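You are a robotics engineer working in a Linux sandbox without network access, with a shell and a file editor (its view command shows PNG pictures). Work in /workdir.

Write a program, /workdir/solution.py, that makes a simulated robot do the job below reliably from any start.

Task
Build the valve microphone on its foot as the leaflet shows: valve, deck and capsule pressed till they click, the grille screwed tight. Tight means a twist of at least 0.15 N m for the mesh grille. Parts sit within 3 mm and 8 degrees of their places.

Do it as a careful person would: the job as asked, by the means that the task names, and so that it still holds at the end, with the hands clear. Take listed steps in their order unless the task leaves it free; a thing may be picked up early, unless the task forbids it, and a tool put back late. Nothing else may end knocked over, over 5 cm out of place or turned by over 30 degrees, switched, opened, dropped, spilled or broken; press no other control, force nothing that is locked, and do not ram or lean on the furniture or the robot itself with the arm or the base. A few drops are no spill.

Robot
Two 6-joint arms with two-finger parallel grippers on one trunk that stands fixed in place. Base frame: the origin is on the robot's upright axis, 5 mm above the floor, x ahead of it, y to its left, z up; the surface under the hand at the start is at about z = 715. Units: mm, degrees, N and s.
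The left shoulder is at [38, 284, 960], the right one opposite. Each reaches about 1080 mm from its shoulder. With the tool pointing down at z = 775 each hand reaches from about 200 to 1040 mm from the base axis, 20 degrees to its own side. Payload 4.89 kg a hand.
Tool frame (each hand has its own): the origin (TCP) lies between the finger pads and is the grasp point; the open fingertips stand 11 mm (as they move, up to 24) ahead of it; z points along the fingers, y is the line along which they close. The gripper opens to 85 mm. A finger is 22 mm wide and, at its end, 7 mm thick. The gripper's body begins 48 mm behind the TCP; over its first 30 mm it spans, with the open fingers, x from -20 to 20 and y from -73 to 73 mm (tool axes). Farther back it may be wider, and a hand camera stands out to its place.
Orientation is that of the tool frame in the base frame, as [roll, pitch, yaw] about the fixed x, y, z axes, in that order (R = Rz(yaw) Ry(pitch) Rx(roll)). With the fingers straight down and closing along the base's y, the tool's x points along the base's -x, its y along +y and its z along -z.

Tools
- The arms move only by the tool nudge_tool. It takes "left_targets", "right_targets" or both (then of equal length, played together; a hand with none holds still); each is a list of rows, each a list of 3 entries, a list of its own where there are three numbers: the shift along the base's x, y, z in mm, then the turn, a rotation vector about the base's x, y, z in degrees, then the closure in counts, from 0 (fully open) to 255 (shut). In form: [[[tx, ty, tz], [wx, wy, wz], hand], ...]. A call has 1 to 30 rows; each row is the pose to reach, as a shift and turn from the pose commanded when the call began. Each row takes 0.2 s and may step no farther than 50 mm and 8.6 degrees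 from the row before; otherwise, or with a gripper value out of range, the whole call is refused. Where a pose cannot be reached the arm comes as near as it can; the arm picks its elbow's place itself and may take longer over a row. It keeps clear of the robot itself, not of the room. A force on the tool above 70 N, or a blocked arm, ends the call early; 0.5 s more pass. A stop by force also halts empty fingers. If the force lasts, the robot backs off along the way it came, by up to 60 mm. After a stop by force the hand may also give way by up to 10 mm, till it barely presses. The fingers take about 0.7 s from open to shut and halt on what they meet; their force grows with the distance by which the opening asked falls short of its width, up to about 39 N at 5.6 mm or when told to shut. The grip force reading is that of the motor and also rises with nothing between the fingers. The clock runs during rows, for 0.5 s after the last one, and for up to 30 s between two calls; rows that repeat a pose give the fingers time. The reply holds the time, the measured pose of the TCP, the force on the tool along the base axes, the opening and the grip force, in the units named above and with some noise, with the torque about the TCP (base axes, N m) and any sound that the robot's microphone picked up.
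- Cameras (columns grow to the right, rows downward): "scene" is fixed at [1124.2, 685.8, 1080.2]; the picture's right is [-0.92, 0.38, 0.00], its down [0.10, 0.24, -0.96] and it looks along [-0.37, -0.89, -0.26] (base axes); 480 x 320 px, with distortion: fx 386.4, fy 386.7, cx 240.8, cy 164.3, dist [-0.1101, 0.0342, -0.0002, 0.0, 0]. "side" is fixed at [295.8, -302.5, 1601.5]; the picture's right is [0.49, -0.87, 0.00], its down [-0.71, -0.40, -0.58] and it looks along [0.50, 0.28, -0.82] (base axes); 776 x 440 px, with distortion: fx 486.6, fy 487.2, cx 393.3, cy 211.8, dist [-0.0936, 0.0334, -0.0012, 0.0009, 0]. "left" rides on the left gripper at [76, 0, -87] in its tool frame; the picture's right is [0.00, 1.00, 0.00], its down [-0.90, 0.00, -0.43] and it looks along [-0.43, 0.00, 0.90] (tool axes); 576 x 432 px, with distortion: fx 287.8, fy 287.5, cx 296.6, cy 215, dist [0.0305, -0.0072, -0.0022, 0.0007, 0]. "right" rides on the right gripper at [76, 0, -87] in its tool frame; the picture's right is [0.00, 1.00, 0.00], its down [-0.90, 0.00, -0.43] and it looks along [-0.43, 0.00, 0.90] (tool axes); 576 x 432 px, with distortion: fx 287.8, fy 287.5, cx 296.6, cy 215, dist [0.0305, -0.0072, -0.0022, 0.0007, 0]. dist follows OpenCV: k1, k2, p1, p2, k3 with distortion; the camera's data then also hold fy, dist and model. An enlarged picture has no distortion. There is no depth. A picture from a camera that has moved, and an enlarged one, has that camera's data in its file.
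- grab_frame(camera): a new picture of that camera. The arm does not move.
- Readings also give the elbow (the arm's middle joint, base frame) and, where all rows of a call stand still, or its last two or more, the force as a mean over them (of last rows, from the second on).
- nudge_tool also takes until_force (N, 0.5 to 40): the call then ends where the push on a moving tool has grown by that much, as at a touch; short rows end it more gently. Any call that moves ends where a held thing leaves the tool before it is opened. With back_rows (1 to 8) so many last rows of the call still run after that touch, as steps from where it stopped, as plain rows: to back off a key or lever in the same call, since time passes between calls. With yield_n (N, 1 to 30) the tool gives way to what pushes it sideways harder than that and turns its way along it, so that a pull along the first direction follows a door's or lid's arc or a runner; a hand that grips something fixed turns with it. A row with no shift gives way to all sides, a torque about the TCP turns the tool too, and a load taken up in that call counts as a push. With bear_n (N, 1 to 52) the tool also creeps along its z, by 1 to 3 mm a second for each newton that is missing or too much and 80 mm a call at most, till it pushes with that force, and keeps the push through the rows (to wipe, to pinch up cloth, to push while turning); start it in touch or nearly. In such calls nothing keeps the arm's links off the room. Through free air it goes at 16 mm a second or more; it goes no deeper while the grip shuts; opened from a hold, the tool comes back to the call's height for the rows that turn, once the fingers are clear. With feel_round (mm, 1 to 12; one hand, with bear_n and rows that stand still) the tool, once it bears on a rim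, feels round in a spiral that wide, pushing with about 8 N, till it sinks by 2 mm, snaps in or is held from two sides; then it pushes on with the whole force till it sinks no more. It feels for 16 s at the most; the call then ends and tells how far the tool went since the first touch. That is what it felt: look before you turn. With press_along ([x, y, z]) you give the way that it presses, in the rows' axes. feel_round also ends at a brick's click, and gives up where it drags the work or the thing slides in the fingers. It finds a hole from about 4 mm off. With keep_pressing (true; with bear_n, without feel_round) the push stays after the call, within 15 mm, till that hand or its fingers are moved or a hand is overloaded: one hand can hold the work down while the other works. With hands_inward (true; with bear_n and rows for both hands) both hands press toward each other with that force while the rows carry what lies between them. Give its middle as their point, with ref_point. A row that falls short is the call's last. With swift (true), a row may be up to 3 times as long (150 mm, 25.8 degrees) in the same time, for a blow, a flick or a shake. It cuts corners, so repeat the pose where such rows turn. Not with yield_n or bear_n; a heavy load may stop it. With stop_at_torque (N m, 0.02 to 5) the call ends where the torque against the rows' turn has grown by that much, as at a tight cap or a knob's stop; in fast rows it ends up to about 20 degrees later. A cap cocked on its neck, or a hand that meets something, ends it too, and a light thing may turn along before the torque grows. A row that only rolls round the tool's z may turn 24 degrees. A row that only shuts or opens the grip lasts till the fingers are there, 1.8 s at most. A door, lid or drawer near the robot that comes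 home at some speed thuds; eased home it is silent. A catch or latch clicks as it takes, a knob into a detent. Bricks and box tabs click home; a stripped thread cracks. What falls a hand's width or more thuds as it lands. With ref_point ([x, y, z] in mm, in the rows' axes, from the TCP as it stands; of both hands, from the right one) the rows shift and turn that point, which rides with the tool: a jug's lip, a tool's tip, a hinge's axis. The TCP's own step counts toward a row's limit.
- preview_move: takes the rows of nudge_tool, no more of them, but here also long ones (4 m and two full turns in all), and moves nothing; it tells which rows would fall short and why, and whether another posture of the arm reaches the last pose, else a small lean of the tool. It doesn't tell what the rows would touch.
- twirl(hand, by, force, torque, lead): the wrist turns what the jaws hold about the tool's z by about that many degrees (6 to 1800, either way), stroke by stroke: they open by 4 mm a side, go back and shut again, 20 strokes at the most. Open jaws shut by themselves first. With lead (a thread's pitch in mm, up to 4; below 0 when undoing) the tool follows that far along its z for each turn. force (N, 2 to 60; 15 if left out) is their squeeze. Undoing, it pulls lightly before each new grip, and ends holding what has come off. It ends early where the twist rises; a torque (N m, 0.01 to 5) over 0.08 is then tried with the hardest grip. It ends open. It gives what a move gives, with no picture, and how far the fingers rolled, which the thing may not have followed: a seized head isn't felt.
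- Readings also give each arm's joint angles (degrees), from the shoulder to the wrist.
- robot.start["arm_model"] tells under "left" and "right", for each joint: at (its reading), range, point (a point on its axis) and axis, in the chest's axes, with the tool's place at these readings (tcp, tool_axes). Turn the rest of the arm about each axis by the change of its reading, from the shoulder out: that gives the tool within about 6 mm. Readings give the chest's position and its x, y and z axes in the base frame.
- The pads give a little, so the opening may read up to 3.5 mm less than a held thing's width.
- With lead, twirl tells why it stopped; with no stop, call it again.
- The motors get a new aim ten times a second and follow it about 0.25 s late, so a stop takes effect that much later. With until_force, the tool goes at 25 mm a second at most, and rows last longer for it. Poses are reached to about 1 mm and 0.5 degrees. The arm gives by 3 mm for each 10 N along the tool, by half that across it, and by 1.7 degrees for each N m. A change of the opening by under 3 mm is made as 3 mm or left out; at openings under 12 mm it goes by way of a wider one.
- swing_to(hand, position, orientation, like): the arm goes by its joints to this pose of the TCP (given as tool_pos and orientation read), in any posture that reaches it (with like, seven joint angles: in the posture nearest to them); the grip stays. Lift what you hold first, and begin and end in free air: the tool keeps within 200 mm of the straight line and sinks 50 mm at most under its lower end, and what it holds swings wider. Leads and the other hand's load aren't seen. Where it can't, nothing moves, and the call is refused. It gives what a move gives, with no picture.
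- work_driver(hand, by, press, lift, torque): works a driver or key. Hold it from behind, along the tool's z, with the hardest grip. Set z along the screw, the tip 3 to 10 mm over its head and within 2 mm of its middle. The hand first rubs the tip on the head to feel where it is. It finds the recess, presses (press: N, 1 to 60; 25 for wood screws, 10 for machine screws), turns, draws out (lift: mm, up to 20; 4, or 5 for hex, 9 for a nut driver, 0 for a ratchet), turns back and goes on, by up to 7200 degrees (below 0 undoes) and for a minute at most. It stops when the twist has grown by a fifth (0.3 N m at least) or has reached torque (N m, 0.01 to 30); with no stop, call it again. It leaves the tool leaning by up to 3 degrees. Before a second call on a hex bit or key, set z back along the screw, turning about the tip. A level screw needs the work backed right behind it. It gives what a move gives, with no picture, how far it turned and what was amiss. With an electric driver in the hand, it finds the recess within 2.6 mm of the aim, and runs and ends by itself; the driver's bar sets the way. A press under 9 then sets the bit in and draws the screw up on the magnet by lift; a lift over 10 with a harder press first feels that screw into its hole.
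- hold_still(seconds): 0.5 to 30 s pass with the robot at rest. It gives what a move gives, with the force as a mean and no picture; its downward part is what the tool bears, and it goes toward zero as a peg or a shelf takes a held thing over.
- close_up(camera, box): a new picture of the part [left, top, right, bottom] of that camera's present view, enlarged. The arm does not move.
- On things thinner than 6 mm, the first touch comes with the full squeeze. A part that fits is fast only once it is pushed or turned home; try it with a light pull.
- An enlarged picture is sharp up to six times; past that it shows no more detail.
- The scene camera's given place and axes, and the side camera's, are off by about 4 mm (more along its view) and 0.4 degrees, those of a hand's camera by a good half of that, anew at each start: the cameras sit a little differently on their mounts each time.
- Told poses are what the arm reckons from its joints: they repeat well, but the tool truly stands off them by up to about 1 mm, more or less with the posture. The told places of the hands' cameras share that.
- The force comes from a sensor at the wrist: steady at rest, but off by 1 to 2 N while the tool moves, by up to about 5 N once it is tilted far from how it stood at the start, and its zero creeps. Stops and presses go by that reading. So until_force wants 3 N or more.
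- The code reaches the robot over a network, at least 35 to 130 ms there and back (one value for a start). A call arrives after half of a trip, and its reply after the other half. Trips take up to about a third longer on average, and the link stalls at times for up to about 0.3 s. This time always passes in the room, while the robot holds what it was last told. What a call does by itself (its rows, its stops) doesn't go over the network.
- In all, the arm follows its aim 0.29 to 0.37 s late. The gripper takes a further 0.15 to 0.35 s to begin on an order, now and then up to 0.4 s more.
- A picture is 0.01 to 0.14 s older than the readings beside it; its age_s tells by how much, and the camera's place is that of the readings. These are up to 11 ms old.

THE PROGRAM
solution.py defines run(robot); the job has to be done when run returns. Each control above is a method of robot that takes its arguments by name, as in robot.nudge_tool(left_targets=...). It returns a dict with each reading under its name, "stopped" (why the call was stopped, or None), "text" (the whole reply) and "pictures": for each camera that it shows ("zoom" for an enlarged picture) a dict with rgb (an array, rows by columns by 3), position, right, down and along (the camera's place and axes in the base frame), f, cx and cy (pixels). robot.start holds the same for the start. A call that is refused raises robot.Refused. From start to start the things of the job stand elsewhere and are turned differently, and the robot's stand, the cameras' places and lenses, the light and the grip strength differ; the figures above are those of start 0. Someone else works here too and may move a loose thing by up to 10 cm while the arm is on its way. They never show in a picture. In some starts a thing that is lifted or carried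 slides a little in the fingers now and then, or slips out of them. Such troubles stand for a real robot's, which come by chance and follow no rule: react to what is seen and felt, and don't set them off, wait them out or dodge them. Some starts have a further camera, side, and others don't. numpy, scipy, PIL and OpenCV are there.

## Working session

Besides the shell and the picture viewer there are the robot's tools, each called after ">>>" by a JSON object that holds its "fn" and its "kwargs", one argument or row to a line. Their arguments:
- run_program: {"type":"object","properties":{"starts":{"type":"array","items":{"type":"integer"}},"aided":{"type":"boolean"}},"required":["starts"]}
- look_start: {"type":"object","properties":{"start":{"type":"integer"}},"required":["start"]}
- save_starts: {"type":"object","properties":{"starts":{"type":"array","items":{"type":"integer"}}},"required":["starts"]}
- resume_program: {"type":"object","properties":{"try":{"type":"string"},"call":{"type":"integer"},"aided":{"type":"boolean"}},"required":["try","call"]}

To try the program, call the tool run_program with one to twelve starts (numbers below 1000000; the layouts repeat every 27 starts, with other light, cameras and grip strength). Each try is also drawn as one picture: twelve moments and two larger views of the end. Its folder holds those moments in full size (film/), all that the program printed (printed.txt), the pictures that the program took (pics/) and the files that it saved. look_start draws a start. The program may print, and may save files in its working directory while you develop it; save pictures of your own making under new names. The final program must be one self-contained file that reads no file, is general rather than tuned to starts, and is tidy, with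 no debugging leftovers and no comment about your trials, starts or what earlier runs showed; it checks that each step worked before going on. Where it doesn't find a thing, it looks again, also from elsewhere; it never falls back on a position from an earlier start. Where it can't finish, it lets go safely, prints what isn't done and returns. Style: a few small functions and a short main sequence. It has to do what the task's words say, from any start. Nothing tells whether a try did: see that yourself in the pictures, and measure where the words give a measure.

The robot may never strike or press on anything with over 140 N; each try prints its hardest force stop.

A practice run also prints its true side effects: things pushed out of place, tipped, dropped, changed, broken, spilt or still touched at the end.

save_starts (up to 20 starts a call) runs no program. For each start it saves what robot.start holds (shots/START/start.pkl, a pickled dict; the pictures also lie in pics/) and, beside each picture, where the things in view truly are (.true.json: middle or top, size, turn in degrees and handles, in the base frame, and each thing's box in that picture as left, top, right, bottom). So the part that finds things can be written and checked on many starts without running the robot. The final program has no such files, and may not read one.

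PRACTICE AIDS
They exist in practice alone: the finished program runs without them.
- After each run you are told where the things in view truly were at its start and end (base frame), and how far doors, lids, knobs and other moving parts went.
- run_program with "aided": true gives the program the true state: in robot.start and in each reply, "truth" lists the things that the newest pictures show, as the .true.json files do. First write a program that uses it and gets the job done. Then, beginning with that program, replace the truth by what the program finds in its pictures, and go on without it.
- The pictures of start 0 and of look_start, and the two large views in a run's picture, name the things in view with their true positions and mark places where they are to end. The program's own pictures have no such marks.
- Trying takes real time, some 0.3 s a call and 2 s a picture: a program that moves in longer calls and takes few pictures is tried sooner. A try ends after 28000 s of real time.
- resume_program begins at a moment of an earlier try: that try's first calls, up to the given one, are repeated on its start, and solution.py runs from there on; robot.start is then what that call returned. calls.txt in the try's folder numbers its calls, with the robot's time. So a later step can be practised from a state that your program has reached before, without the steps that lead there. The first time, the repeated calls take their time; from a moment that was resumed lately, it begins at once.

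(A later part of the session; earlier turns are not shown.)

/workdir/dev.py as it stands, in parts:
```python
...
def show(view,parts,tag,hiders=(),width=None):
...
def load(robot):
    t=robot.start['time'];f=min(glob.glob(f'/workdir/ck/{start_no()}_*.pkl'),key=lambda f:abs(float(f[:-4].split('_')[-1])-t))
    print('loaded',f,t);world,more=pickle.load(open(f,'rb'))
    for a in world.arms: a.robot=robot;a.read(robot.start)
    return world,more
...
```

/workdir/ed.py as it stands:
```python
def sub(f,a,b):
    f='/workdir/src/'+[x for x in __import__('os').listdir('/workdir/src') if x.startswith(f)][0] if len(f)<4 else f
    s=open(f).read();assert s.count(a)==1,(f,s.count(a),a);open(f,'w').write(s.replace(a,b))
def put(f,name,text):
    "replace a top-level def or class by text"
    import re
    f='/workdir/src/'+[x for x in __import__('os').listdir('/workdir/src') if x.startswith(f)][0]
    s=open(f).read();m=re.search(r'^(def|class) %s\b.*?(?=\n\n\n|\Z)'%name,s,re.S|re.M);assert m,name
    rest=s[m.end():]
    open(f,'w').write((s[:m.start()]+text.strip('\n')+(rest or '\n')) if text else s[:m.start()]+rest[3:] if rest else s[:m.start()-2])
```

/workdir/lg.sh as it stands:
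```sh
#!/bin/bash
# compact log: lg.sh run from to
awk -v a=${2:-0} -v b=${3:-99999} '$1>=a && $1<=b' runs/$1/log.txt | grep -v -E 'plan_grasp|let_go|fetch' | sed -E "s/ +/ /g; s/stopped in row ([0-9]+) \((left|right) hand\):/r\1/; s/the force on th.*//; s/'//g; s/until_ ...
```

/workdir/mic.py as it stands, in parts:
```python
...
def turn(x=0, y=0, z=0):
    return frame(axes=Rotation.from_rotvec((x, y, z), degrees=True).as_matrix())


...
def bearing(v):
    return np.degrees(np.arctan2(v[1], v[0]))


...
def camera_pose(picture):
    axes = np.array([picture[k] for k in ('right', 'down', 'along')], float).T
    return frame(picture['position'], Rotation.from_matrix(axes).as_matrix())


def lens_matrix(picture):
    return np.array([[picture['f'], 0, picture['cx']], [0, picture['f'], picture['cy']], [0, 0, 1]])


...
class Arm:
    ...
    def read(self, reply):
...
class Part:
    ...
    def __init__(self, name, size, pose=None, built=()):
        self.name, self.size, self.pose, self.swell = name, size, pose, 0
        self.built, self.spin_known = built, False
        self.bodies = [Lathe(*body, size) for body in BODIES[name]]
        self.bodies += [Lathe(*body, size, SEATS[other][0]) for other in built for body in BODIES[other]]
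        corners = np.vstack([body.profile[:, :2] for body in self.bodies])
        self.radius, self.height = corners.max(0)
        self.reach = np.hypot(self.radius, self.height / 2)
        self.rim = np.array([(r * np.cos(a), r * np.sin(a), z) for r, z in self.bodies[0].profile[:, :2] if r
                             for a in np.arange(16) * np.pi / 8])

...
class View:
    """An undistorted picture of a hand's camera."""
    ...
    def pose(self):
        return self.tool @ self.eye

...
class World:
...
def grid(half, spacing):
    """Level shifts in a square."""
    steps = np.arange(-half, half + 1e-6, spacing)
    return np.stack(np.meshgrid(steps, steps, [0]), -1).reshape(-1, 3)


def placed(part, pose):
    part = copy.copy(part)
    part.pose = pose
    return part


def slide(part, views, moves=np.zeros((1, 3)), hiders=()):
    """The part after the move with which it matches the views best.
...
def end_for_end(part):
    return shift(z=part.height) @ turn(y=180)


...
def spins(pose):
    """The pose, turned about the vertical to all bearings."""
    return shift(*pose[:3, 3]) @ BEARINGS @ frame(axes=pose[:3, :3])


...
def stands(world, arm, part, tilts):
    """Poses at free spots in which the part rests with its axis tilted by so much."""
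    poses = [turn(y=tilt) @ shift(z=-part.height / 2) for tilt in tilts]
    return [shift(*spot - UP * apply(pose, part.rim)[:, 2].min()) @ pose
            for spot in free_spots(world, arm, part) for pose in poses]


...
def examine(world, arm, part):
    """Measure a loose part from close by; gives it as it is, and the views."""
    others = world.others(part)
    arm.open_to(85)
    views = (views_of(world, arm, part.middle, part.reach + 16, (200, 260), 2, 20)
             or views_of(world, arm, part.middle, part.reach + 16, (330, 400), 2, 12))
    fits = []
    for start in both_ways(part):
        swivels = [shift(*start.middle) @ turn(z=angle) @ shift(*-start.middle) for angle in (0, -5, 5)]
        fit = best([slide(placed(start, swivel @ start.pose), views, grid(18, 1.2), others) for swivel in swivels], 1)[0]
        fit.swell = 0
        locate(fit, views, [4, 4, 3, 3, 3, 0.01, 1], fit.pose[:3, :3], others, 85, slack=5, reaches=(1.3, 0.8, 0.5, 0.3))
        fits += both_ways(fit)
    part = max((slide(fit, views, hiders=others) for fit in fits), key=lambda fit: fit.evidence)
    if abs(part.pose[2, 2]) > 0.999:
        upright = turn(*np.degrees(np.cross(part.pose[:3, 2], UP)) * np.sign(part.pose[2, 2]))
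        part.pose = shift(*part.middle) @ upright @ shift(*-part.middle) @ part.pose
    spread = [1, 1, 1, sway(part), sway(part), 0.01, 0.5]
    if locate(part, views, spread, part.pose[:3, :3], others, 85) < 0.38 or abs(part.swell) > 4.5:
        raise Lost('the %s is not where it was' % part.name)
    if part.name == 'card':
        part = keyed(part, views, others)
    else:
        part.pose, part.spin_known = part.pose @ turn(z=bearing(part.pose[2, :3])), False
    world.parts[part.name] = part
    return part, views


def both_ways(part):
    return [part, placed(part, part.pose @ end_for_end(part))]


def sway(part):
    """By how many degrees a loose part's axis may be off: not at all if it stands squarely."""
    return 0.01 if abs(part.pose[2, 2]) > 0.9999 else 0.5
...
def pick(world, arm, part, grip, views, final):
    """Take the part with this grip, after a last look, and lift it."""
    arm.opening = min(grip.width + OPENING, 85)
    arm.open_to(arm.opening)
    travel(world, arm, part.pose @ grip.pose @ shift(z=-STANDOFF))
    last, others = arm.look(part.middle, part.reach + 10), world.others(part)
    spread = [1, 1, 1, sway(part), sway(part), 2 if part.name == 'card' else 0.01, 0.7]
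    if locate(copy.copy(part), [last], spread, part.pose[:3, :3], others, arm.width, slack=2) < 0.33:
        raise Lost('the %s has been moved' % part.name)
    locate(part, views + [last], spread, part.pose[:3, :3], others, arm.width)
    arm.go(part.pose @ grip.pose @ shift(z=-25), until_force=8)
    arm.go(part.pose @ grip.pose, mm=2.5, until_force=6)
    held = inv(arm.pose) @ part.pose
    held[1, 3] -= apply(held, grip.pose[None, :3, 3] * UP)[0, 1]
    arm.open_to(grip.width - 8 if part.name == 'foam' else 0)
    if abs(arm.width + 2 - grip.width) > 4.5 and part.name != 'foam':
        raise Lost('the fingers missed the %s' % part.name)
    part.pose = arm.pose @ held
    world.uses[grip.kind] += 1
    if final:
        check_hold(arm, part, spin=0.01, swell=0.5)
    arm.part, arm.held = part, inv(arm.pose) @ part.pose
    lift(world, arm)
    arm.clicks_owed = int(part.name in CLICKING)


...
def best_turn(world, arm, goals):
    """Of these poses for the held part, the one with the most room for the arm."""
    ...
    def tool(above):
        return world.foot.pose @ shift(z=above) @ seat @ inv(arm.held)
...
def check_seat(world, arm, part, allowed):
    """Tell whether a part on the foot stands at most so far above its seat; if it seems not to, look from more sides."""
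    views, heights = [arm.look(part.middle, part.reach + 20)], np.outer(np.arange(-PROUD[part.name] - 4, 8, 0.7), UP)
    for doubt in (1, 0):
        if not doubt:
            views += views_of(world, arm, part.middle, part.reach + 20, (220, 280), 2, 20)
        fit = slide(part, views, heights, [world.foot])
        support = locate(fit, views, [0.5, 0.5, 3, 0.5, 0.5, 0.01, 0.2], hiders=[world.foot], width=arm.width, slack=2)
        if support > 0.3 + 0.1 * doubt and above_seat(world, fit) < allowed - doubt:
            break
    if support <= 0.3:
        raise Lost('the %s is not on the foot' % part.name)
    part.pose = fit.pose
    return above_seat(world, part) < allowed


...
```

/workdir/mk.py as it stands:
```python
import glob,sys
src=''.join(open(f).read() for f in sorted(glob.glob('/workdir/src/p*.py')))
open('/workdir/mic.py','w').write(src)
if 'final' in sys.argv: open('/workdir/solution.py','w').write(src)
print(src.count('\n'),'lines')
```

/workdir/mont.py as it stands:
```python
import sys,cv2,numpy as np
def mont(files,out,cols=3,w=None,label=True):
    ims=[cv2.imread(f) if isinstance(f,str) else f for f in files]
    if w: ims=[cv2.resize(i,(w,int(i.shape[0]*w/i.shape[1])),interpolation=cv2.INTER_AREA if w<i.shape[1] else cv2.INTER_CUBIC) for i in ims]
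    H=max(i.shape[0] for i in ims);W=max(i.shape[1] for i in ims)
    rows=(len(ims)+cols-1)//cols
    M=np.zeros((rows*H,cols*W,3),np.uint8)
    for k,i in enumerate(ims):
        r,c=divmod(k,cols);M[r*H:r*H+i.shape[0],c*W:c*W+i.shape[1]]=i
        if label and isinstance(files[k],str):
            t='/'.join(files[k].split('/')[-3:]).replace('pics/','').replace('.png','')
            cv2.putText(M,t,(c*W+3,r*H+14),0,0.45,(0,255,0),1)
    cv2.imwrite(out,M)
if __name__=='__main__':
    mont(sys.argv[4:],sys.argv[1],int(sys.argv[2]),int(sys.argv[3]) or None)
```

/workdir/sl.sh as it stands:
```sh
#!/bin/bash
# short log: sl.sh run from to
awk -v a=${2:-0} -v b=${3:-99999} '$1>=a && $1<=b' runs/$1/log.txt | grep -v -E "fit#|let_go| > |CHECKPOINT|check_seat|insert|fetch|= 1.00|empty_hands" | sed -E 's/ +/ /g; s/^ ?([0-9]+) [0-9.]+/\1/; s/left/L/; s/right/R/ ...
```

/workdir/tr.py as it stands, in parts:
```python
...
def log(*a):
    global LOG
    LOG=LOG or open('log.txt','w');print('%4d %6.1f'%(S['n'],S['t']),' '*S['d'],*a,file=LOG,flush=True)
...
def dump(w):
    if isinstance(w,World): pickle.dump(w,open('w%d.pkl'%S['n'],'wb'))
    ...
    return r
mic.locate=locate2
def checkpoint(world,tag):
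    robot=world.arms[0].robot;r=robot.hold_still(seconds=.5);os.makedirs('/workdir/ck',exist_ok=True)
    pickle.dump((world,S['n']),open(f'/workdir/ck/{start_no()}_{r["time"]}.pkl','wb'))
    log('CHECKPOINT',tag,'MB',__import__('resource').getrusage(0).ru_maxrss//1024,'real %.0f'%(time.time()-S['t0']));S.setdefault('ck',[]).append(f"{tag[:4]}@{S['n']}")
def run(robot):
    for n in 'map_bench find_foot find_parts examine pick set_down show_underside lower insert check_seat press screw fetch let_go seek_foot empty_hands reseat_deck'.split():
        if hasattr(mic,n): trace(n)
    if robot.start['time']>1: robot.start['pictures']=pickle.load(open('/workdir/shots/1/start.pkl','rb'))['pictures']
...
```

View /workdir/v/m1.png

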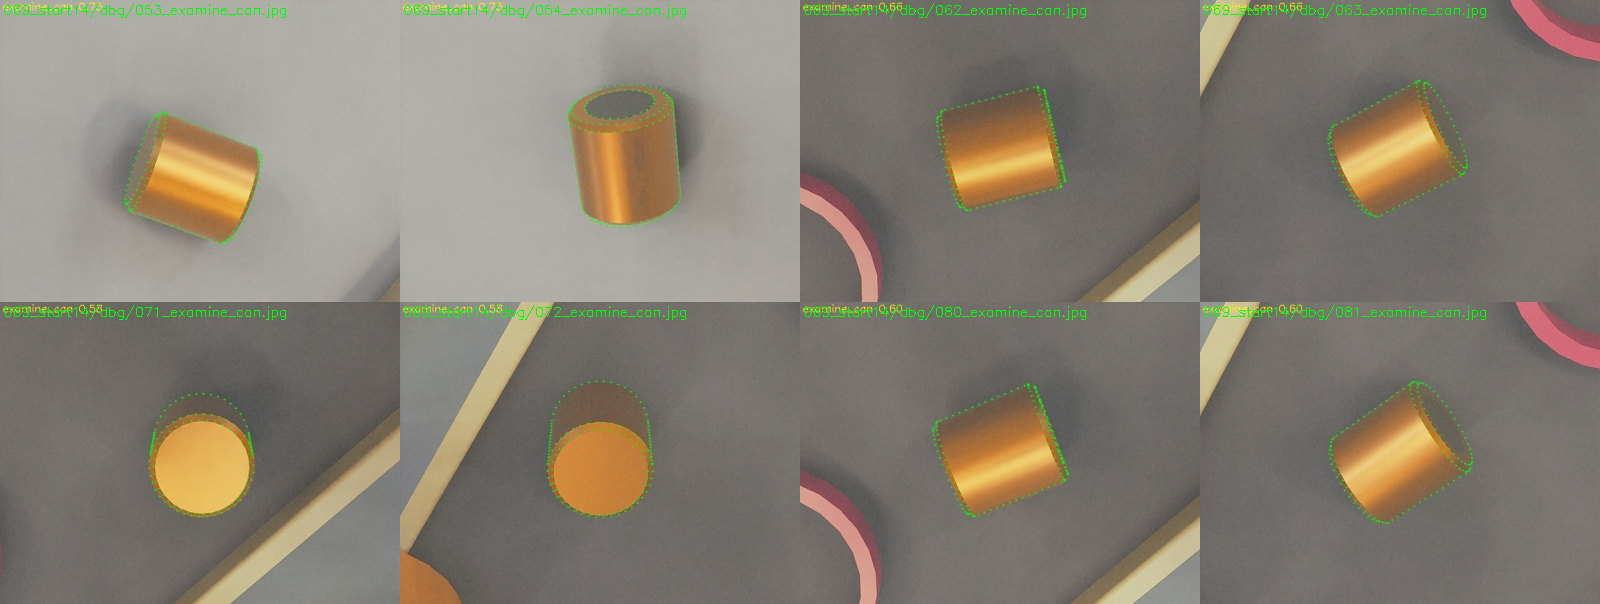

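```bash
cd /workdir && python3 - <<'E'
from ed import *
sub('p2','''        self.built, self.spin_known = built, False
''','''        self.built, self.spin_known, self.handled = built, False, False
''')
put('p9','both_ways','''
def both_ways(part):
    """The part, and the part turned end for end, unless it lies on its side as a hand has put it."""
    laid = part.handled and abs(part.pose[2, 2]) < 0.3
    return [part] if laid else [part, placed(part, part.pose @ end_for_end(part))]
''')
sub('p9','''    part.pose = arm.pose @ held
    world.uses''','''    part.pose, part.handled = arm.pose @ held, True
    world.uses''')
sub('p9','''        fit = slide(part, views, heights, [world.foot])
''','''        fits = [slide(way, views, heights, [world.foot]) for way in (both_ways(part) if part.name == 'can' else [part])]
        fit = max(fits, key=lambda fit: fit.evidence)
''')
s=open('tr.py').read()
s=s.replace("mic.locate=locate2\n","""mic.locate=locate2
_slide=mic.slide
def slide2(part,views,*a,**k):
    r=_slide(part,views,*a,**k)
    if part.name=='can' and 'check_seat' in [sys._getframe(i).f_code.co_name for i in (1,2)]: log('way',round(r.pose[2,2]),'ev %.0f'%r.evidence)
    return r
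mic.slide=slide2
""")
open('tr.py','w').write(s)
E
python3 mk.py; grep -E "^50[2-8]" runs/069_start14/calls.txt; W=130 ./lg.sh 069_start14 502 507
```

```text
1733 lines
502 751.8 s nudge_tool
503 755.1 s nudge_tool
504 757.5 s nudge_tool
505 759.7 s nudge_tool
506 761.2 s nudge_tool
507 762.7 s nudge_tool
508 764.8 s nudge_tool
 502 751.8 set_down left
 505 759.7 > l {uf: 3} [539.3,-156.6,756.6] F [-0.2,-0.3,-0.3] M [0.04,0.02,-0.05] w 20.8 r8 
 507 762.7 examine left can
```

```bash
cd /workdir && echo "Part.handled=False" >> dev.py && python3 - <<'E'
from dev import *
w=pickle.load(open('runs/069_start14/w502.pkl','rb'));arm=w.arms[0];part=arm.part
pl=turn(z=-bearing(arm.held[2 if abs(arm.held[2, 2]) < 0.7 else 0, :3]))
part.pose=best_turn(w,arm,np.vstack([spins(s) for s in stands(w,arm,part,(90,-90))])@pl);arm.part=None;part.handled=True;arm.closure=160
print(part is w.parts['can'],part.middle)
pickle.dump((w,507),open('ck/14_762.7.pkl','wb'))
E
echo press > STOP
```

```text
True [ 533.52 -165.98  736.78]
```

>>> {"fn": "resume_program", "kwargs": {
  "try": "069_start14",
  "call": 507
}}

```text
start 14: the program ran to its end; ended at 1304 s after 280 calls; force stops 0; side effects: none; picture: runs/070_start14/film.png
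truly, at the start (base frame, mm): transformer can middle [997.0, -200.0, 736.0], turned -92.0 degrees; round circuit card middle [984.0, -56.0, 732.0], turned 87.0 degrees; trim ring middle [519.0, -225.0, 730.0], turned -39.0 degrees; body tube middle [639.0, -278.0, 780.0], turned -143.0 degrees; foam windscreen middle [576.0, -80.0, 759.0], turned -35.0 degrees; miniature valve middle [869.0, -180.0, 760.0], turned 178.0 degrees; capsule deck middle [860.0, -27.0, 734.0], turned 24.0 degrees; microphone capsule middle [950.0, -299.0, 747.0], turned 99.0 degrees; mesh grille middle [633.0, -173.0, 763.0], turned 163.0 degrees; yellow duster middle [444.0, -346.0, 743.0], its own corners [[350.0, -343.0, 726.0], [455.0, -332.0, 726.0], [537.0, -416.0, 726.0], [360.0, -408.0, 726.0]], 30% lying open; coiled lead middle [367.0, -552.0, 1135.0], turned -92.0 degrees
truly, at the end (base frame, mm): transformer can middle [771.0, -176.0, 799.0], turned -126.0 degrees; round circuit card middle [771.0, -176.0, 818.0], turned 178.0 degrees; trim ring middle [519.0, -225.0, 730.0], turned -39.0 degrees; body tube middle [639.0, -278.0, 780.0], turned -143.0 degrees; foam windscreen middle [576.0, -79.0, 759.0], turned -35.0 degrees; miniature valve middle [770.0, -176.0, 838.0], turned -111.0 degrees; capsule deck middle [671.0, -116.0, 747.0], turned 48.0 degrees; microphone capsule middle [950.0, -299.0, 747.0], turned 99.0 degrees; mesh grille middle [633.0, -173.0, 763.0], turned 163.0 degrees; microphone foot middle [771.0, -176.0, 805.0], turned 178.0 degrees; microphone job board middle [770.0, -202.0, 731.0], turned 178.0 degrees; capsule holder middle [866.0, -283.0, 743.0], turned 178.0 degrees; coiled lead middle [367.0, -552.0, 1135.0], turned -92.0 degrees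; yellow duster middle [444.0, -346.0, 743.0], its own corners [[350.0, -343.0, 726.0], [455.0, -332.0, 726.0], [537.0, -416.0, 726.0], [360.0, -408.0, 726.0]], 30% lying open; microphone leaflet middle [800.0, -541.0, 858.0], turned -180.0 degrees
Mishap: the can is not where it was
Mishap: the card does not go into its place
EXC RuntimeError('stop')
built 2 t 1303.5 real 1022 card@639 valv@761 MB 702
```

```bash
cd /workdir && rm STOP; ./sl.sh 070_start14
```

```text
508 ===== can|508 examine L can|513 !! Lost the can is not where it was|515 find_parts|591 ===== can|592 examine R can|598 pick R can -134/38 f0|605 set_down R|611 examine L can|617 pick L can 45/32 f1|625 lower L|637 way 1 ev 26|637 way -1 ev 20|638 way 1 ev 21|638 way -1 ev 16|639 ===== card|639 examine L card|644 pick L card -45/34 f1|653 lower L|671 lower L|688 lower L|705 lower L|722 !! Trouble the card does not go into its place|723 set_down L|732 ===== card|733 examine L card|739 pick L card 15/10 f1|747 lower L|761 ===== valve|761 examine L valve|767 pick L valve 36/18 f1|775 lower L|787 press L valve|787 Traceback (most recent call last):
```

```bash
cd /workdir && W=130 ./lg.sh 070_start14 508 514; W=130 ./lg.sh 070_start14 636 690; W=130 ./lg.sh 070_start14 733 760
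```

```text
 508 765.5 CHECKPOINT can MB 269 real 338
 508 765.5 ===== can
 508 765.5 examine left can
 513 777.4 fit#2 examine can 2 0.13 [-3.26 2.61 0.11] [-5.93 -5.63 -0.] sw -1.35
 513 777.4 fit#4 examine can 2 0.12 [-0.04 -0.04 -0.19] [-1.33 -1.18 0.] sw -1.74
 513 777.4 !! Lost the can is not where it was
 513 777.4 empty_hands
 636 962.4 check_seat left can 2.50
 637 962.4 way 1 ev 26
 637 962.4 way -1 ev 20
 637 962.4 fit#29 check_seat can 1 0.93 [-1.89 0.15 0.63] [-0.08 -0.07 0.] sw -1.68
 637 962.4 check_seat left can 2.50
 638 962.4 way 1 ev 21
 638 962.4 way -1 ev 16
 638 962.4 fit#30 check_seat can 1 0.90 [-0.89 0.13 0.75] [0.11 0.06 0.] sw -1.95
 639 963.6 CHECKPOINT card MB 702 real 540
 639 963.6 ===== card
 639 963.6 examine left card
 644 976.5 fit#32 examine card 2 0.80 [-0.36 0.13 -0.11] [-0.3 -0.12 -0.] sw -0.15
 644 976.5 fit#34 examine card 2 0.53 [-3.67 3.65 12.46] [1.35 -3.37 0.] sw 0.92
 644 976.5 fit#36 examine card 2 0.79 [-0. 0. 0.01] [0. 0. -0.] sw -0.17
 644 976.5 fit#38 keyed card 2 0.79 [0. -0.01 -0.01] [-0. 0. -0.66] sw -0.17
 644 976.5 pick left card grip(tilt -45 cost 34) 1.00
 648 987.9 fit#39 pick card 1 0.87 [-0.03 -0.02 0.17] [0. -0. 0.28] sw -0.01
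 648 987.9 fit#41 pick card 3 0.82 [0. -0. 0.03] [0. -0. 0.13] sw -0.05
 652 994.2 fit#42 check_hold card 1 0.80 [-0.15 -0.33 0.24] [0.04 0.14 0.] sw 0.16
 652 994.2 fit#43 check_hold card 1 0.80 [-0.11 -0.33 0.5] [0.16 0.17 0.] sw -0.04
 653 996.8 insert left
 653 996.8 lower left
 657 1008.9 fit#44 check_hold card 1 0.72 [0.05 0.02 -0.3] [-0.17 -0.53 1.28] sw 0.15
 657 1008.9 fit#45 check_hold card 1 0.73 [0.04 -0.02 -0.37] [-0.78 -0.55 1.74] sw 0.16
 658 1008.9 fit#46 check_foot foot 1 0.90 [0.84 -0.05 0.01] [-0. 0. -1.44] sw 0.11
 660 1010.2 fit#47 check_hold card 1 0.72 [-0.03 -0. -0.09] [-0.13 0.11 0.9] sw 0.15
 660 1010.2 fit#48 check_hold card 1 0.77 [-0.02 -0.04 -0.09] [-0.7 0.09 2.17] sw 0.15
 661 1010.2 fit#49 check_foot foot 1 0.92 [-0.13 -0.06 0.01] [-0. 0. 0.35] sw 0.19
 663 1012.7 > l {uf: 4} [757.1,-182.1,901.2] F [1.6,2.5,0.7] M [-0.24,0.1,-0.12] w 23.0 r4 
 664 1014.1 > l {uf: 9} [756.9,-182.2,901.2] F [1.6,2.3,0.4] M [-0.24,0.09,-0.14] w 23.0 r4 
 665 1015.6 > l {uf: 9} [756.8,-182.2,901.2] F [1.9,1.5,-0.4] M [-0.15,0.06,-0.05] w 23.0 r4 
 666 1032.9 > l {bear_n: 9,feel_round: 1.5} [756.1,-181.3,901.3] F [-0.3,0.5,7.2] M [-0.23,-0.1,-0.19] w 23.0 
 667 1034.3 > l {uf: 9} [756.7,-180.7,901.3] F [1.6,1.2,0.9] M [-0.14,0.13,-0.03] w 23.0 r4 
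 668 1050.8 > l {bear_n: 9,feel_round: 2.5} [749.8,-175.9,901.3] F [1.2,4.2,8.5] M [-0.1,0.05,-0.05] w 23.0 
 669 1052.3 > l {uf: 9} [749.7,-176.1,901.3] F [1.7,1.5,0.3] M [-0.17,0.16,-0.04] w 23.0 r4 
 671 1054.8 fit#50 check_foot foot 1 0.90 [-0.02 0.05 0.02] [-0. 0. -0.01] sw 0.40
 671 1054.8 lower left
 674 1057.3 fit#51 check_hold card 1 0.75 [0.02 -0.02 -0.01] [-0.09 -0.39 -0.08] sw 0.15
 674 1057.3 fit#52 check_hold card 1 0.77 [0.02 -0.05 -0.04] [-0.53 -0.39 1.52] sw 0.15
 675 1057.3 fit#53 check_foot foot 1 0.84 [0.16 -0.02 -0.] [0. 0. -0.13] sw 0.39
 677 1058.6 fit#54 check_hold card 1 0.73 [-0. 0. 0.] [-0.08 0.04 0.63] sw 0.15
 677 1058.6 fit#55 check_hold card 1 0.75 [-0. -0.03 -0.04] [-0.44 0.04 1.52] sw 0.15
 678 1058.6 fit#56 check_foot foot 1 0.96 [-0.14 -0.06 -0.01] [-0. 0. 0.71] sw 0.30
 680 1061.2 > l {uf: 4} [757.2,-181.9,901.2] F [1.1,1.5,0.2] M [-0.15,0.03,-0.09] w 23.0 r4 
 681 1062.6 > l {uf: 9} [757.0,-181.9,901.2] F [1.4,1.5,0.6] M [-0.17,0.06,-0.1] w 23.0 r4 
 682 1064.0 > l {uf: 9} [756.8,-181.9,901.2] F [2.3,0.5,-0.2] M [-0.02,0.08,0.03] w 23.0 r4 
 683 1081.3 > l {bear_n: 9,feel_round: 1.5} [755.9,-182.0,901.2] F [0.6,0.8,6.0] M [-0.11,-0.06,-0.09] w 23.0 
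 684 1082.7 > l {uf: 9} [755.7,-181.8,901.2] F [1.4,1.4,0.7] M [-0.17,0.07,-0.11] w 23.0 r4 
 685 1100.0 > l {bear_n: 9,feel_round: 2.5} [756.4,-180.1,901.0] F [0.0,0.3,7.8] M [-0.18,0.09,-0.1] w 23.0 
 686 1101.4 > l {uf: 9} [757.2,-179.3,901.1] F [1.3,1.1,-0.7] M [-0.13,0.05,-0.09] w 23.0 r4 
 688 1103.9 fit#57 check_foot foot 1 0.88 [0.06 0.08 0.01] [-0. -0. 0.81] sw 0.42
 688 1103.9 lower left
 733 1215.4 examine left card
 739 1226.5 fit#73 examine card 2 0.80 [-0.11 -0.46 -0.09] [0.21 -0.16 0.] sw -0.20
 739 1226.5 fit#75 examine card 2 0.65 [-3.72 7.12 12.06] [-4.79 -1.83 0.] sw -0.10
 739 1226.5 fit#77 examine card 2 0.80 [-0. 0.01 -0.01] [-0. -0. 0.] sw -0.18
 739 1226.5 fit#79 keyed card 2 0.88 [0. -0. 0.] [-0. 0. -0.18] sw -0.18
 739 1226.5 pick left card grip(tilt 15 cost 10) 1.00
 742 1234.4 fit#80 pick card 1 0.89 [0.05 -0.3 0.09] [0. 0. 0.04] sw -0.10
 742 1234.4 fit#82 pick card 3 0.86 [-0.03 -0.13 -0.1] [0. 0. -0.13] sw -0.12
 746 1240.7 fit#83 check_hold card 1 0.79 [-0.13 0.1 -0.1] [-0.01 -0.29 -0.] sw -0.10
 746 1240.7 fit#84 check_hold card 1 0.79 [-0.09 0.12 -0.13] [0.04 -0.34 -0.] sw -0.12
 747 1243.3 insert left
 747 1243.3 lower left
 750 1246.8 fit#85 check_hold card 1 0.82 [0.05 -0. -0.05] [-0. -0.09 -0.38] sw -0.10
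 750 1246.8 fit#86 check_hold card 1 0.81 [0.07 0. -0.06] [0.01 -0.1 -0.36] sw -0.10
 751 1246.8 fit#87 check_foot foot 1 0.82 [-0.3 0.17 -0.07] [-0. -0. 0.22] sw 0.02
 753 1248.1 fit#88 check_hold card 1 0.82 [-0.04 -0.01 0.03] [-0.01 0.02 0.92] sw -0.10
 753 1248.1 fit#89 check_hold card 1 0.82 [-0.04 -0.01 0.03] [-0.04 0.02 0.91] sw -0.10
 754 1248.1 fit#90 check_foot foot 1 0.83 [-0.19 0. -0.03] [-0. 0. 0.2] sw -0.16
 756 1255.7 > l {uf: 4} [768.9,-175.2,840.7] F [-0.2,0.2,1.0] M [-0.05,-0.05,-0.07] w 24.0 r29 the force on t
 758 1258.5 check_seat left card 2.50
 759 1258.5 fit#91 check_seat card 1 0.93 [-0.17 -0.38 -0.03] [0.23 -0. -0.] sw -0.07
 759 1258.5 check_seat left card 2.50
 760 1258.5 fit#92 check_seat card 1 0.92 [0.07 -0.01 -0.24] [-0. 0.05 -0.] sw -0.11
```

```bash
cd /workdir && python3 mont.py v/m1.png 3 560 runs/070_start14/dbg/0{04,29,38,42,47,49}_*.jpg;  W=130 ./lg.sh 070_start14 689 722 | grep -v "uf: 9"
```

```text
 691 1106.5 fit#58 check_hold card 1 0.76 [0.05 -0.02 -0.09] [-0.07 -0.87 -0.07] sw 0.14
 691 1106.5 fit#59 check_hold card 1 0.76 [0.05 -0.04 -0.1] [-0.38 -0.9 -0.48] sw 0.15
 692 1106.5 fit#60 check_foot foot 1 0.90 [0.17 -0.16 0.] [-0. 0. 0.26] sw 0.47
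 694 1107.8 fit#61 check_hold card 1 0.77 [-0. 0. -0.02] [-0.07 0.07 -0.65] sw 0.14
 694 1107.8 fit#62 check_hold card 1 0.77 [-0. -0.01 -0.04] [-0.3 0.04 -0.58] sw 0.14
 695 1107.8 fit#63 check_foot foot 1 0.86 [-0.08 0.08 0.] [0. -0. -0.7] sw 0.50
 697 1110.3 > l {uf: 4} [757.8,-183.1,901.0] F [1.7,1.5,0.9] M [-0.21,0.15,-0.07] w 23.0 r4 
 700 1130.6 > l {bear_n: 9,feel_round: 1.5} [756.4,-182.5,901.1] F [2.4,-0.5,7.5] M [-0.13,0.04,-0.08] w 23.0 
 702 1141.8 > l {bear_n: 9,feel_round: 2.5} [752.3,-176.1,900.7] F [-1.1,0.9,7.3] M [-0.27,0.09,-0.14] w 23.0 
 705 1145.8 fit#64 check_foot foot 1 0.83 [0.11 -0.13 -0.] [0. -0. -0.37] sw 0.45
 705 1145.8 lower left
 708 1148.6 fit#65 check_hold card 1 0.77 [0.05 -0.02 -0.01] [-0.06 -0.75 0.13] sw 0.14
 708 1148.6 fit#66 check_hold card 1 0.77 [0.05 -0.04 -0.01] [-0.31 -0.79 0.24] sw 0.14
 709 1148.6 fit#67 check_foot foot 1 0.88 [-0.1 -0.03 -0.01] [0. -0. -1.93] sw 0.33
 711 1149.9 fit#68 check_hold card 1 0.76 [0.01 0.01 0.] [-0.03 -0.07 0.26] sw 0.14
 711 1149.9 fit#69 check_hold card 1 0.75 [0.01 0.01 0.] [-0.14 -0.08 0.3] sw 0.14
 712 1149.9 fit#70 check_foot foot 1 0.84 [-0. 0.19 0.01] [-0. -0. 2.5] sw 0.43
 714 1152.5 > l {uf: 4} [756.0,-181.3,900.8] F [1.6,1.8,0.7] M [-0.23,0.1,-0.15] w 23.0 r4 
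 717 1172.6 > l {bear_n: 9,feel_round: 1.5} [754.7,-181.0,900.9] F [2.2,-0.7,7.8] M [-0.15,0.01,-0.16] w 23.0 
 719 1191.3 > l {bear_n: 9,feel_round: 2.5} [755.3,-178.4,900.7] F [-0.7,3.1,7.1] M [-0.13,-0.09,-0.14] w 23.0 
 722 1195.2 fit#71 check_foot foot 1 0.88 [0.14 -0.18 0.01] [0. 0. -0.19] sw 0.48
 722 1195.2 !! Trouble the card does not go into its place
 722 1195.2 empty_hands
```

View /workdir/v/m1.png

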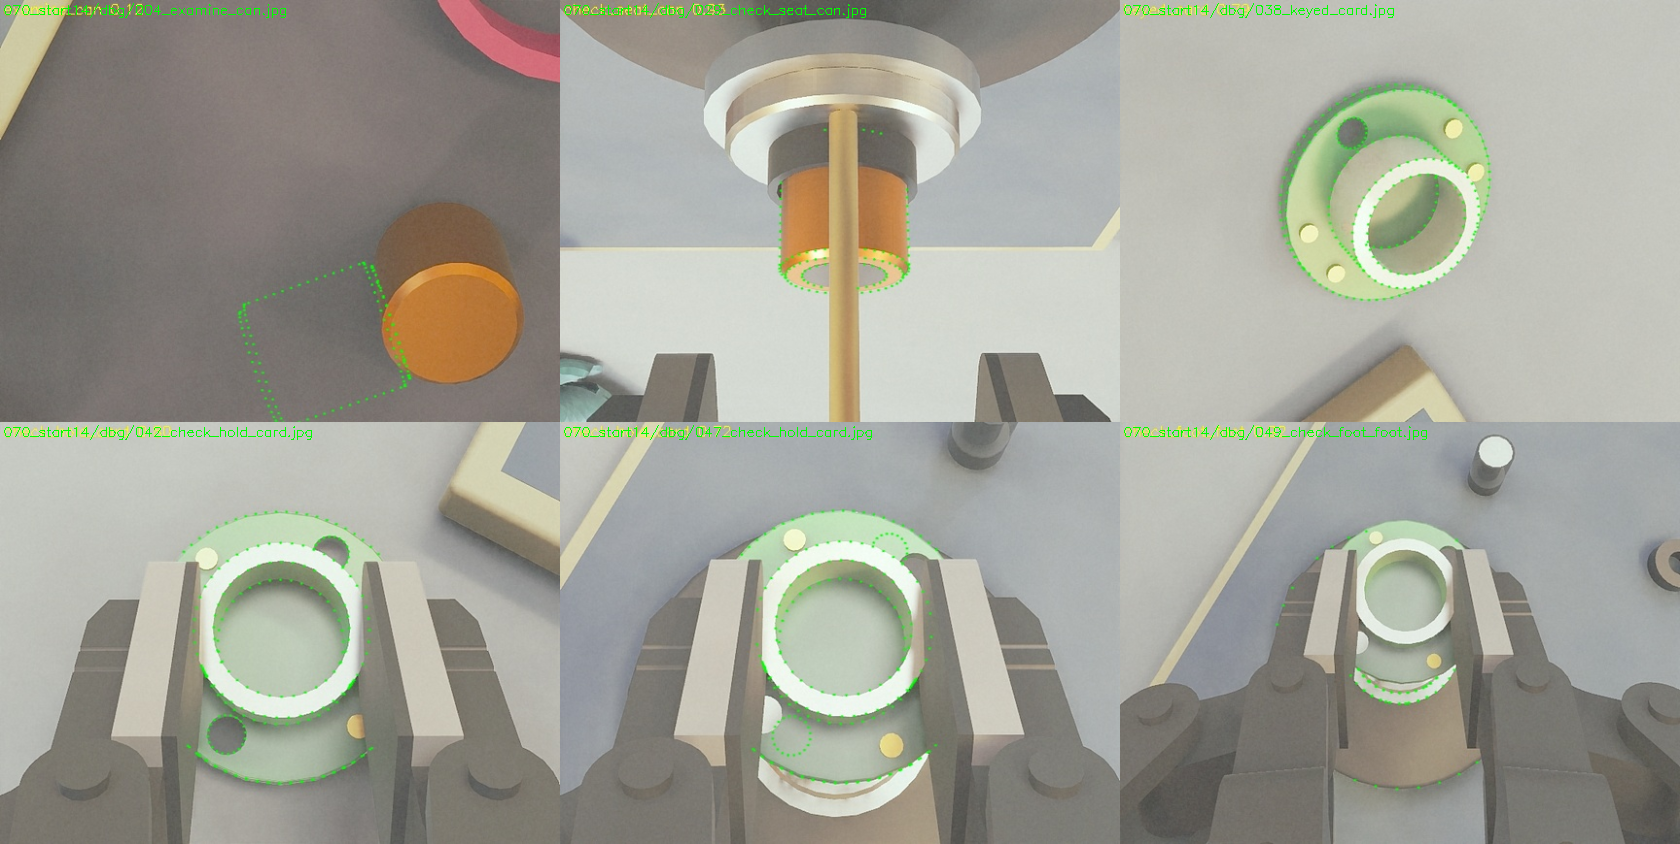

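```bash
cd /workdir && ls runs/070_start14/pics | wc -l; ls runs/070_start14/pics | sed -n '1,4p;200,204p'; f=$(ls runs/070_start14/pics/*.json | tail -1); cat $f | tr -d ' \n'; echo; grep -c close_up runs/070_start14/calls.txt; head -3 runs/070_start14/calls.txt
```

```text
242
559_zoom.json
559_zoom.png
561_zoom.json
561_zoom.png
766_zoom.png
767_zoom.json
767_zoom.png
778_zoom.json
778_zoom.png
{"position":[622.9,-169.3,924.4],"right":[0.0465,0.9989,-0.005],"down":[0.4759,-0.0177,0.8794],"along":[0.8783,-0.0432,-0.4761],"f":853.2,"cx":282.5,"cy":243.7,"age_s":0.029}
414
1 1.6 s nudge_tool
2 1.6 s close_up
3 1.7 s close_up
```

```bash
cd /workdir && cat >> dev.py <<'E'
def pic(run,k,arm):
    d=json.load(open(f'/workdir/runs/{run}/pics/{k:03d}_zoom.json'));rgb=cv2.imread(f'/workdir/runs/{run}/pics/{k:03d}_zoom.png')[...,::-1].copy()
    return View(rgb,lens_matrix(d),camera_pose(d)@inv(arm.told_eye),arm.eye)
E
ls runs/070_start14/pics/*.png | xargs -n1 basename | cut -c1-3 | tail -55 | paste -sd' '; cat > t30.py <<'E'
from dev import *
w=pickle.load(open('runs/070_start14/w722.pkl','rb'));arm=w.arms[0]
for k in (652,657,660,674,691,711):
    try: v=pic('070_start14',k,arm)
    except Exception as e: print(k,'none');continue
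    part=placed(arm.part,v.tool@arm.held)
    ev=[slide(placed(part,part.pose@turn(z=a)),[v],grid(1.5,1.5)).evidence for a in range(-90,90,4)]
    print(k,(np.array(ev)-np.median(ev)).round().astype(int).tolist(),np.argmax(ev)*4-90)
E
python3 t30.py
```

```text
648 652 665 668 672 676 680 681 683 684 689 690 694 696 701 705 710 711 713 714 725 728 729 731 732 742 746 747 749 750 760 763 764 766 767 778 792 795 799 803 807 808 810 811 816 817 821 824 827 831 835 836 838 839 845
652 [0, 0, 0, 0, 0, 0, 0, 0, 0, 0, 0, 0, 0, 0, 0, 0, 0, 0, 0, 0, 0, 0, 0, 0, 0, 0, 0, 0, 0, 0, 0, 0, 0, 0, 0, 0, 0, 0, 0, 0, 0, 0, 0, 0, 0] -90
657 none
660 none
674 none
691 none
711 [-1, -1, 1, 0, 0, -1, -1, 0, -2, -2, -3, -4, -4, 0, 1, 0, 1, 8, 10, 1, -2, 0, 1, 6, 4, 2, 1, 0, 0, 1, 2, 5, 6, -1, -1, 3, 7, 4, -2, 1, -1, -3, -1, -3, -1] -18
```

```bash
cd /workdir && cat > t30.py <<'E'
from dev import *
w=pickle.load(open('runs/070_start14/w722.pkl','rb'));arm=w.arms[0]
v=pic('070_start14',711,arm);part=placed(arm.part,v.tool@arm.held)
print(v.pose[:3,3],arm.pose[:3,3],part.size)
show(v,[part],'a',(),23)
E
python3 t30.py; ls -la --time-style=full-iso runs/070_start14/pics/{711,652,845,559}_zoom.png runs/070_start14/log.txt runs/069_start14/log.txt | cut -c25-;  ls runs/068_start14/pics/*.png | xargs -n1 basename | cut -c1-3 | paste -sd' '
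```

```text
[ 749.31 -184.08 1029.63] [ 756.09 -178.4   945.57] 1.0088768017624004
  13046 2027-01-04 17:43:21.786741847 +0000 runs/069_start14/log.txt
  15648 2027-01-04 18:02:14.546789625 +0000 runs/070_start14/log.txt
 337791 1970-01-01 00:00:00.000000000 +0000 runs/070_start14/pics/559_zoom.png
 277327 1970-01-01 00:00:00.000000000 +0000 runs/070_start14/pics/652_zoom.png
 352729 1970-01-01 00:00:00.000000000 +0000 runs/070_start14/pics/711_zoom.png
 359802 1970-01-01 00:00:00.000000000 +0000 runs/070_start14/pics/845_zoom.png
151 153 157 173 176 180 194 196 197 198 199 200 201 203 204 205 206 207 208 209 213 214 215 216 217 218 219 221 222 223 224 225 226 227 230 231 232 233 234 235 236 239 240 241 242 243 244 245 247 248 249 250 251 252 253 256 257 258 259 260 261 262 265 266 267 268 269 270 271 275 277 280 285 289 290 293 294 307 309 311 313 317 319 323 324 326 327 333 335 338 339 343 346 350 354 360 361 363 364 376 378 385 386 387 388 389 390 391 394 395 396 397 398 399 400 402 403 404 405 406 407 408 410 411 412 413 414 415 416 419 420 421 422 423 424 425 427 428 429 430 431 432 433 435 436 437 438 439 440 441 445 446 447 448 449 450 451 454 455 456 457 458 459 460 464 467 470 474 479 480 482 484 490 491 495 498 501 506 510 511 513 514 519 527 533 536 539 543 547 552 553 555 556 561 573 579 582 585 598 602 605 609 613 614 616 617 622 633 637 639 642 646 650 651 653 654 661 662 666 668 671 675 687 688 689 690 691 692 693 696 697 698 699 700 701 702 705 706 707 708 709 710 711 713 714 715 716 717 718 719 722 723 724 725 726 727 728 730 731 732 733 734 735 736 738 739 740 741 742 743 744 746 747 748 749 750 751 752 755 756 757 758 759 760 761 766 769 772 776 780 781 783 784 790 791 795 798 801 805 809 810 812 813 822 912 916 918 921 925 929 930 932 933 938 939
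```

```bash
cd /workdir && cat > t30.py <<'E'
from dev import *
w=pickle.load(open('runs/070_start14/w722.pkl','rb'));arm=w.arms[0]
ks=[int(f[-12:-9]) for f in sorted(glob.glob('runs/070_start14/pics/*.png'))]
for k in ks:
    v=pic('070_start14',k,arm)
    if abs(v.tool[2,2]-arm.pose[2,2])>.03 or v.tool[2,3]>950 or v.f<600: continue
    part=placed(arm.part,v.tool@arm.held)
    ev=[slide(placed(part,part.pose@turn(z=a)),[v],grid(1.5,1.5)).evidence for a in range(-90,90,4)]
    print(k,v.tool[:3,3].round(),round(v.f),*(np.array(ev)-np.median(ev)).round().astype(int).tolist(),'->',np.argmax(ev)*4-90)
E
python3 t30.py
```

```text
652 [ 460. -138.  787.] 1495 0 0 0 0 0 0 0 0 0 0 0 0 0 0 0 0 0 0 0 0 0 0 0 0 0 0 0 0 0 0 0 0 0 0 0 0 0 0 0 0 0 0 0 0 0 -> -90
680 [ 755. -175.  920.] 1181 -1 -1 0 0 0 0 -1 0 0 0 -1 -2 -1 -1 -1 0 -2 1 2 -2 3 -1 1 4 0 1 0 2 2 2 3 2 3 0 0 0 1 -1 -2 0 -1 0 1 2 -2 -> 2
683 [ 755. -175.  835.] 1178 -2 -3 -2 0 -2 -2 -1 -3 0 -3 0 -1 -2 -1 -2 -1 0 1 1 -2 0 -2 0 2 0 2 2 1 1 1 1 1 -1 3 0 1 1 0 0 0 1 0 0 2 -2 -> 42
689 [ 720. -174.  856.] 1086 0 0 0 0 0 0 0 0 0 0 0 0 0 0 0 0 0 0 0 0 0 0 0 0 0 0 0 0 0 0 0 0 0 0 0 0 0 0 0 0 0 0 0 0 0 -> -90
690 [ 720. -174.  856.] 1079 0 0 0 0 0 0 0 0 0 0 0 0 0 0 0 0 0 0 0 0 0 0 0 0 0 0 0 0 0 0 0 0 0 0 0 0 0 0 0 0 0 0 0 0 0 -> -90
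705 [976. -42. 753.] 990 -2 -1 0 0 1 -1 -1 -2 -3 -2 -3 -2 -2 0 0 -2 0 4 0 0 0 6 15 3 -2 -2 0 3 1 0 0 2 2 3 2 1 2 -2 -1 1 -1 1 -2 -3 -3 -> -2
710 [ 758. -182.  913.] 984 -1 0 0 0 0 -2 -3 -1 -3 -2 -4 -3 -3 -1 2 0 0 6 6 1 -1 0 1 2 2 1 2 0 0 1 1 3 5 -1 -1 3 5 2 -1 0 -1 -2 0 -3 -2 -> -22
711 [ 758. -182.  913.] 607 -1 -1 1 0 0 -1 -1 0 -2 -2 -3 -4 -4 0 1 0 1 8 10 1 -2 0 1 6 4 2 1 0 0 1 2 5 6 -1 -1 3 7 4 -2 1 -1 -3 -1 -3 -1 -> -18
713 [ 757. -182.  908.] 995 -1 0 0 -1 -1 -2 -2 -1 -2 -1 -4 -3 -4 -2 2 0 1 7 7 1 -2 1 1 2 3 2 2 0 0 0 0 3 5 -1 0 3 5 2 -2 0 -1 -1 0 -3 -3 -> -18
725 [ 749. -177.  946.] 695 -1 -1 0 0 0 0 -1 -1 -3 -3 -5 -3 -3 1 2 0 1 7 7 2 -3 -3 0 5 3 1 2 -1 0 1 2 4 5 -3 -1 3 6 2 -1 1 1 -1 0 -3 -1 -> -18
728 [ 757. -182.  913.] 995 -2 0 1 0 0 -2 -2 -1 -3 -1 -3 -3 -3 -1 2 -1 0 6 9 2 -2 0 0 3 2 2 2 0 0 1 1 3 5 -1 -1 3 6 2 -1 0 -1 0 0 -2 -2 -> -18
729 [ 757. -182.  913.] 609 -2 -2 1 0 -1 -2 -1 -2 -3 -3 -5 -3 -3 -2 1 0 0 8 10 3 -2 0 1 4 1 2 2 1 1 1 0 4 5 0 0 3 7 5 -2 0 -2 -1 0 -4 -1 -> -18
731 [ 757. -182.  907.] 995 -3 0 0 1 0 -1 -3 -2 -4 -2 -3 -2 -3 -1 1 -1 0 5 7 0 -2 1 0 2 1 2 2 0 1 1 1 2 3 -1 0 3 6 2 -1 -1 -1 -1 0 -3 -2 -> -18
742 [ 757. -179.  945.] 689 -1 1 2 0 -1 -3 -1 -1 -1 -2 -2 -4 -3 -1 1 0 2 7 13 3 -1 -1 -1 4 2 3 2 0 0 0 1 4 5 1 -1 5 9 3 -2 0 0 -1 -1 -3 -2 -> -18
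746 [ 758. -184.  913.] 995 -1 0 0 1 0 -2 -2 -1 -2 -2 -3 -2 -3 0 2 0 2 6 8 0 -2 0 0 3 2 2 2 0 1 1 1 2 4 0 -1 3 6 3 0 0 -1 -2 -1 -2 -1 -> -18
747 [ 758. -184.  913.] 609 -1 1 0 0 0 -2 1 0 -1 -2 -3 -4 -2 0 3 -1 3 8 10 -2 -2 -1 1 5 3 2 1 -1 0 2 3 6 4 0 -2 4 7 4 -2 1 0 0 1 -3 -1 -> -18
749 [ 758. -183.  907.] 995 -2 0 0 0 0 -1 -2 -2 -2 -3 -3 -3 -3 -1 2 0 1 6 8 0 -1 0 1 3 1 1 1 0 1 1 2 3 4 0 -1 3 6 4 0 -1 -2 -2 -1 -3 -2 -> -18
760 [ 754. -175.  946.] 686 -1 -1 1 1 0 -1 -1 -1 -3 -3 -6 -2 -3 -1 2 -1 0 6 9 2 -1 -1 3 6 3 1 1 0 0 1 2 4 6 -1 -1 4 8 4 0 1 0 0 1 -2 -1 -> -18
763 [ 757. -182.  913.] 995 -1 0 0 0 0 -2 -1 -1 -2 -2 -3 -3 -3 0 2 0 1 5 9 1 -3 -1 -1 3 2 1 1 0 0 1 1 2 5 1 1 4 7 1 -1 0 -1 -2 -1 -3 -1 -> -18
764 [ 756. -182.  913.] 609 -2 -1 0 1 0 -1 0 -2 -3 -3 -4 -3 -2 -1 2 -2 0 6 11 1 -2 -1 0 4 1 1 1 0 0 1 2 4 3 1 0 6 9 4 0 1 -1 -1 1 -2 -1 -> -18
766 [ 757. -181.  906.] 995 -2 -1 0 0 0 -1 -1 -1 -2 -3 -4 -3 -2 0 3 0 1 5 8 1 -2 -1 1 4 1 1 0 -1 0 2 2 3 5 0 -1 4 7 3 0 0 0 -2 -1 -3 -2 -> -18
778 [ 756. -178.  946.] 686 -1 0 1 0 0 -1 -1 -1 -2 -1 -3 -3 -3 -1 2 0 1 7 12 5 0 0 1 4 2 2 1 0 -1 0 1 3 6 2 0 5 10 6 -2 -1 -1 0 1 -3 -1 -> -18
```

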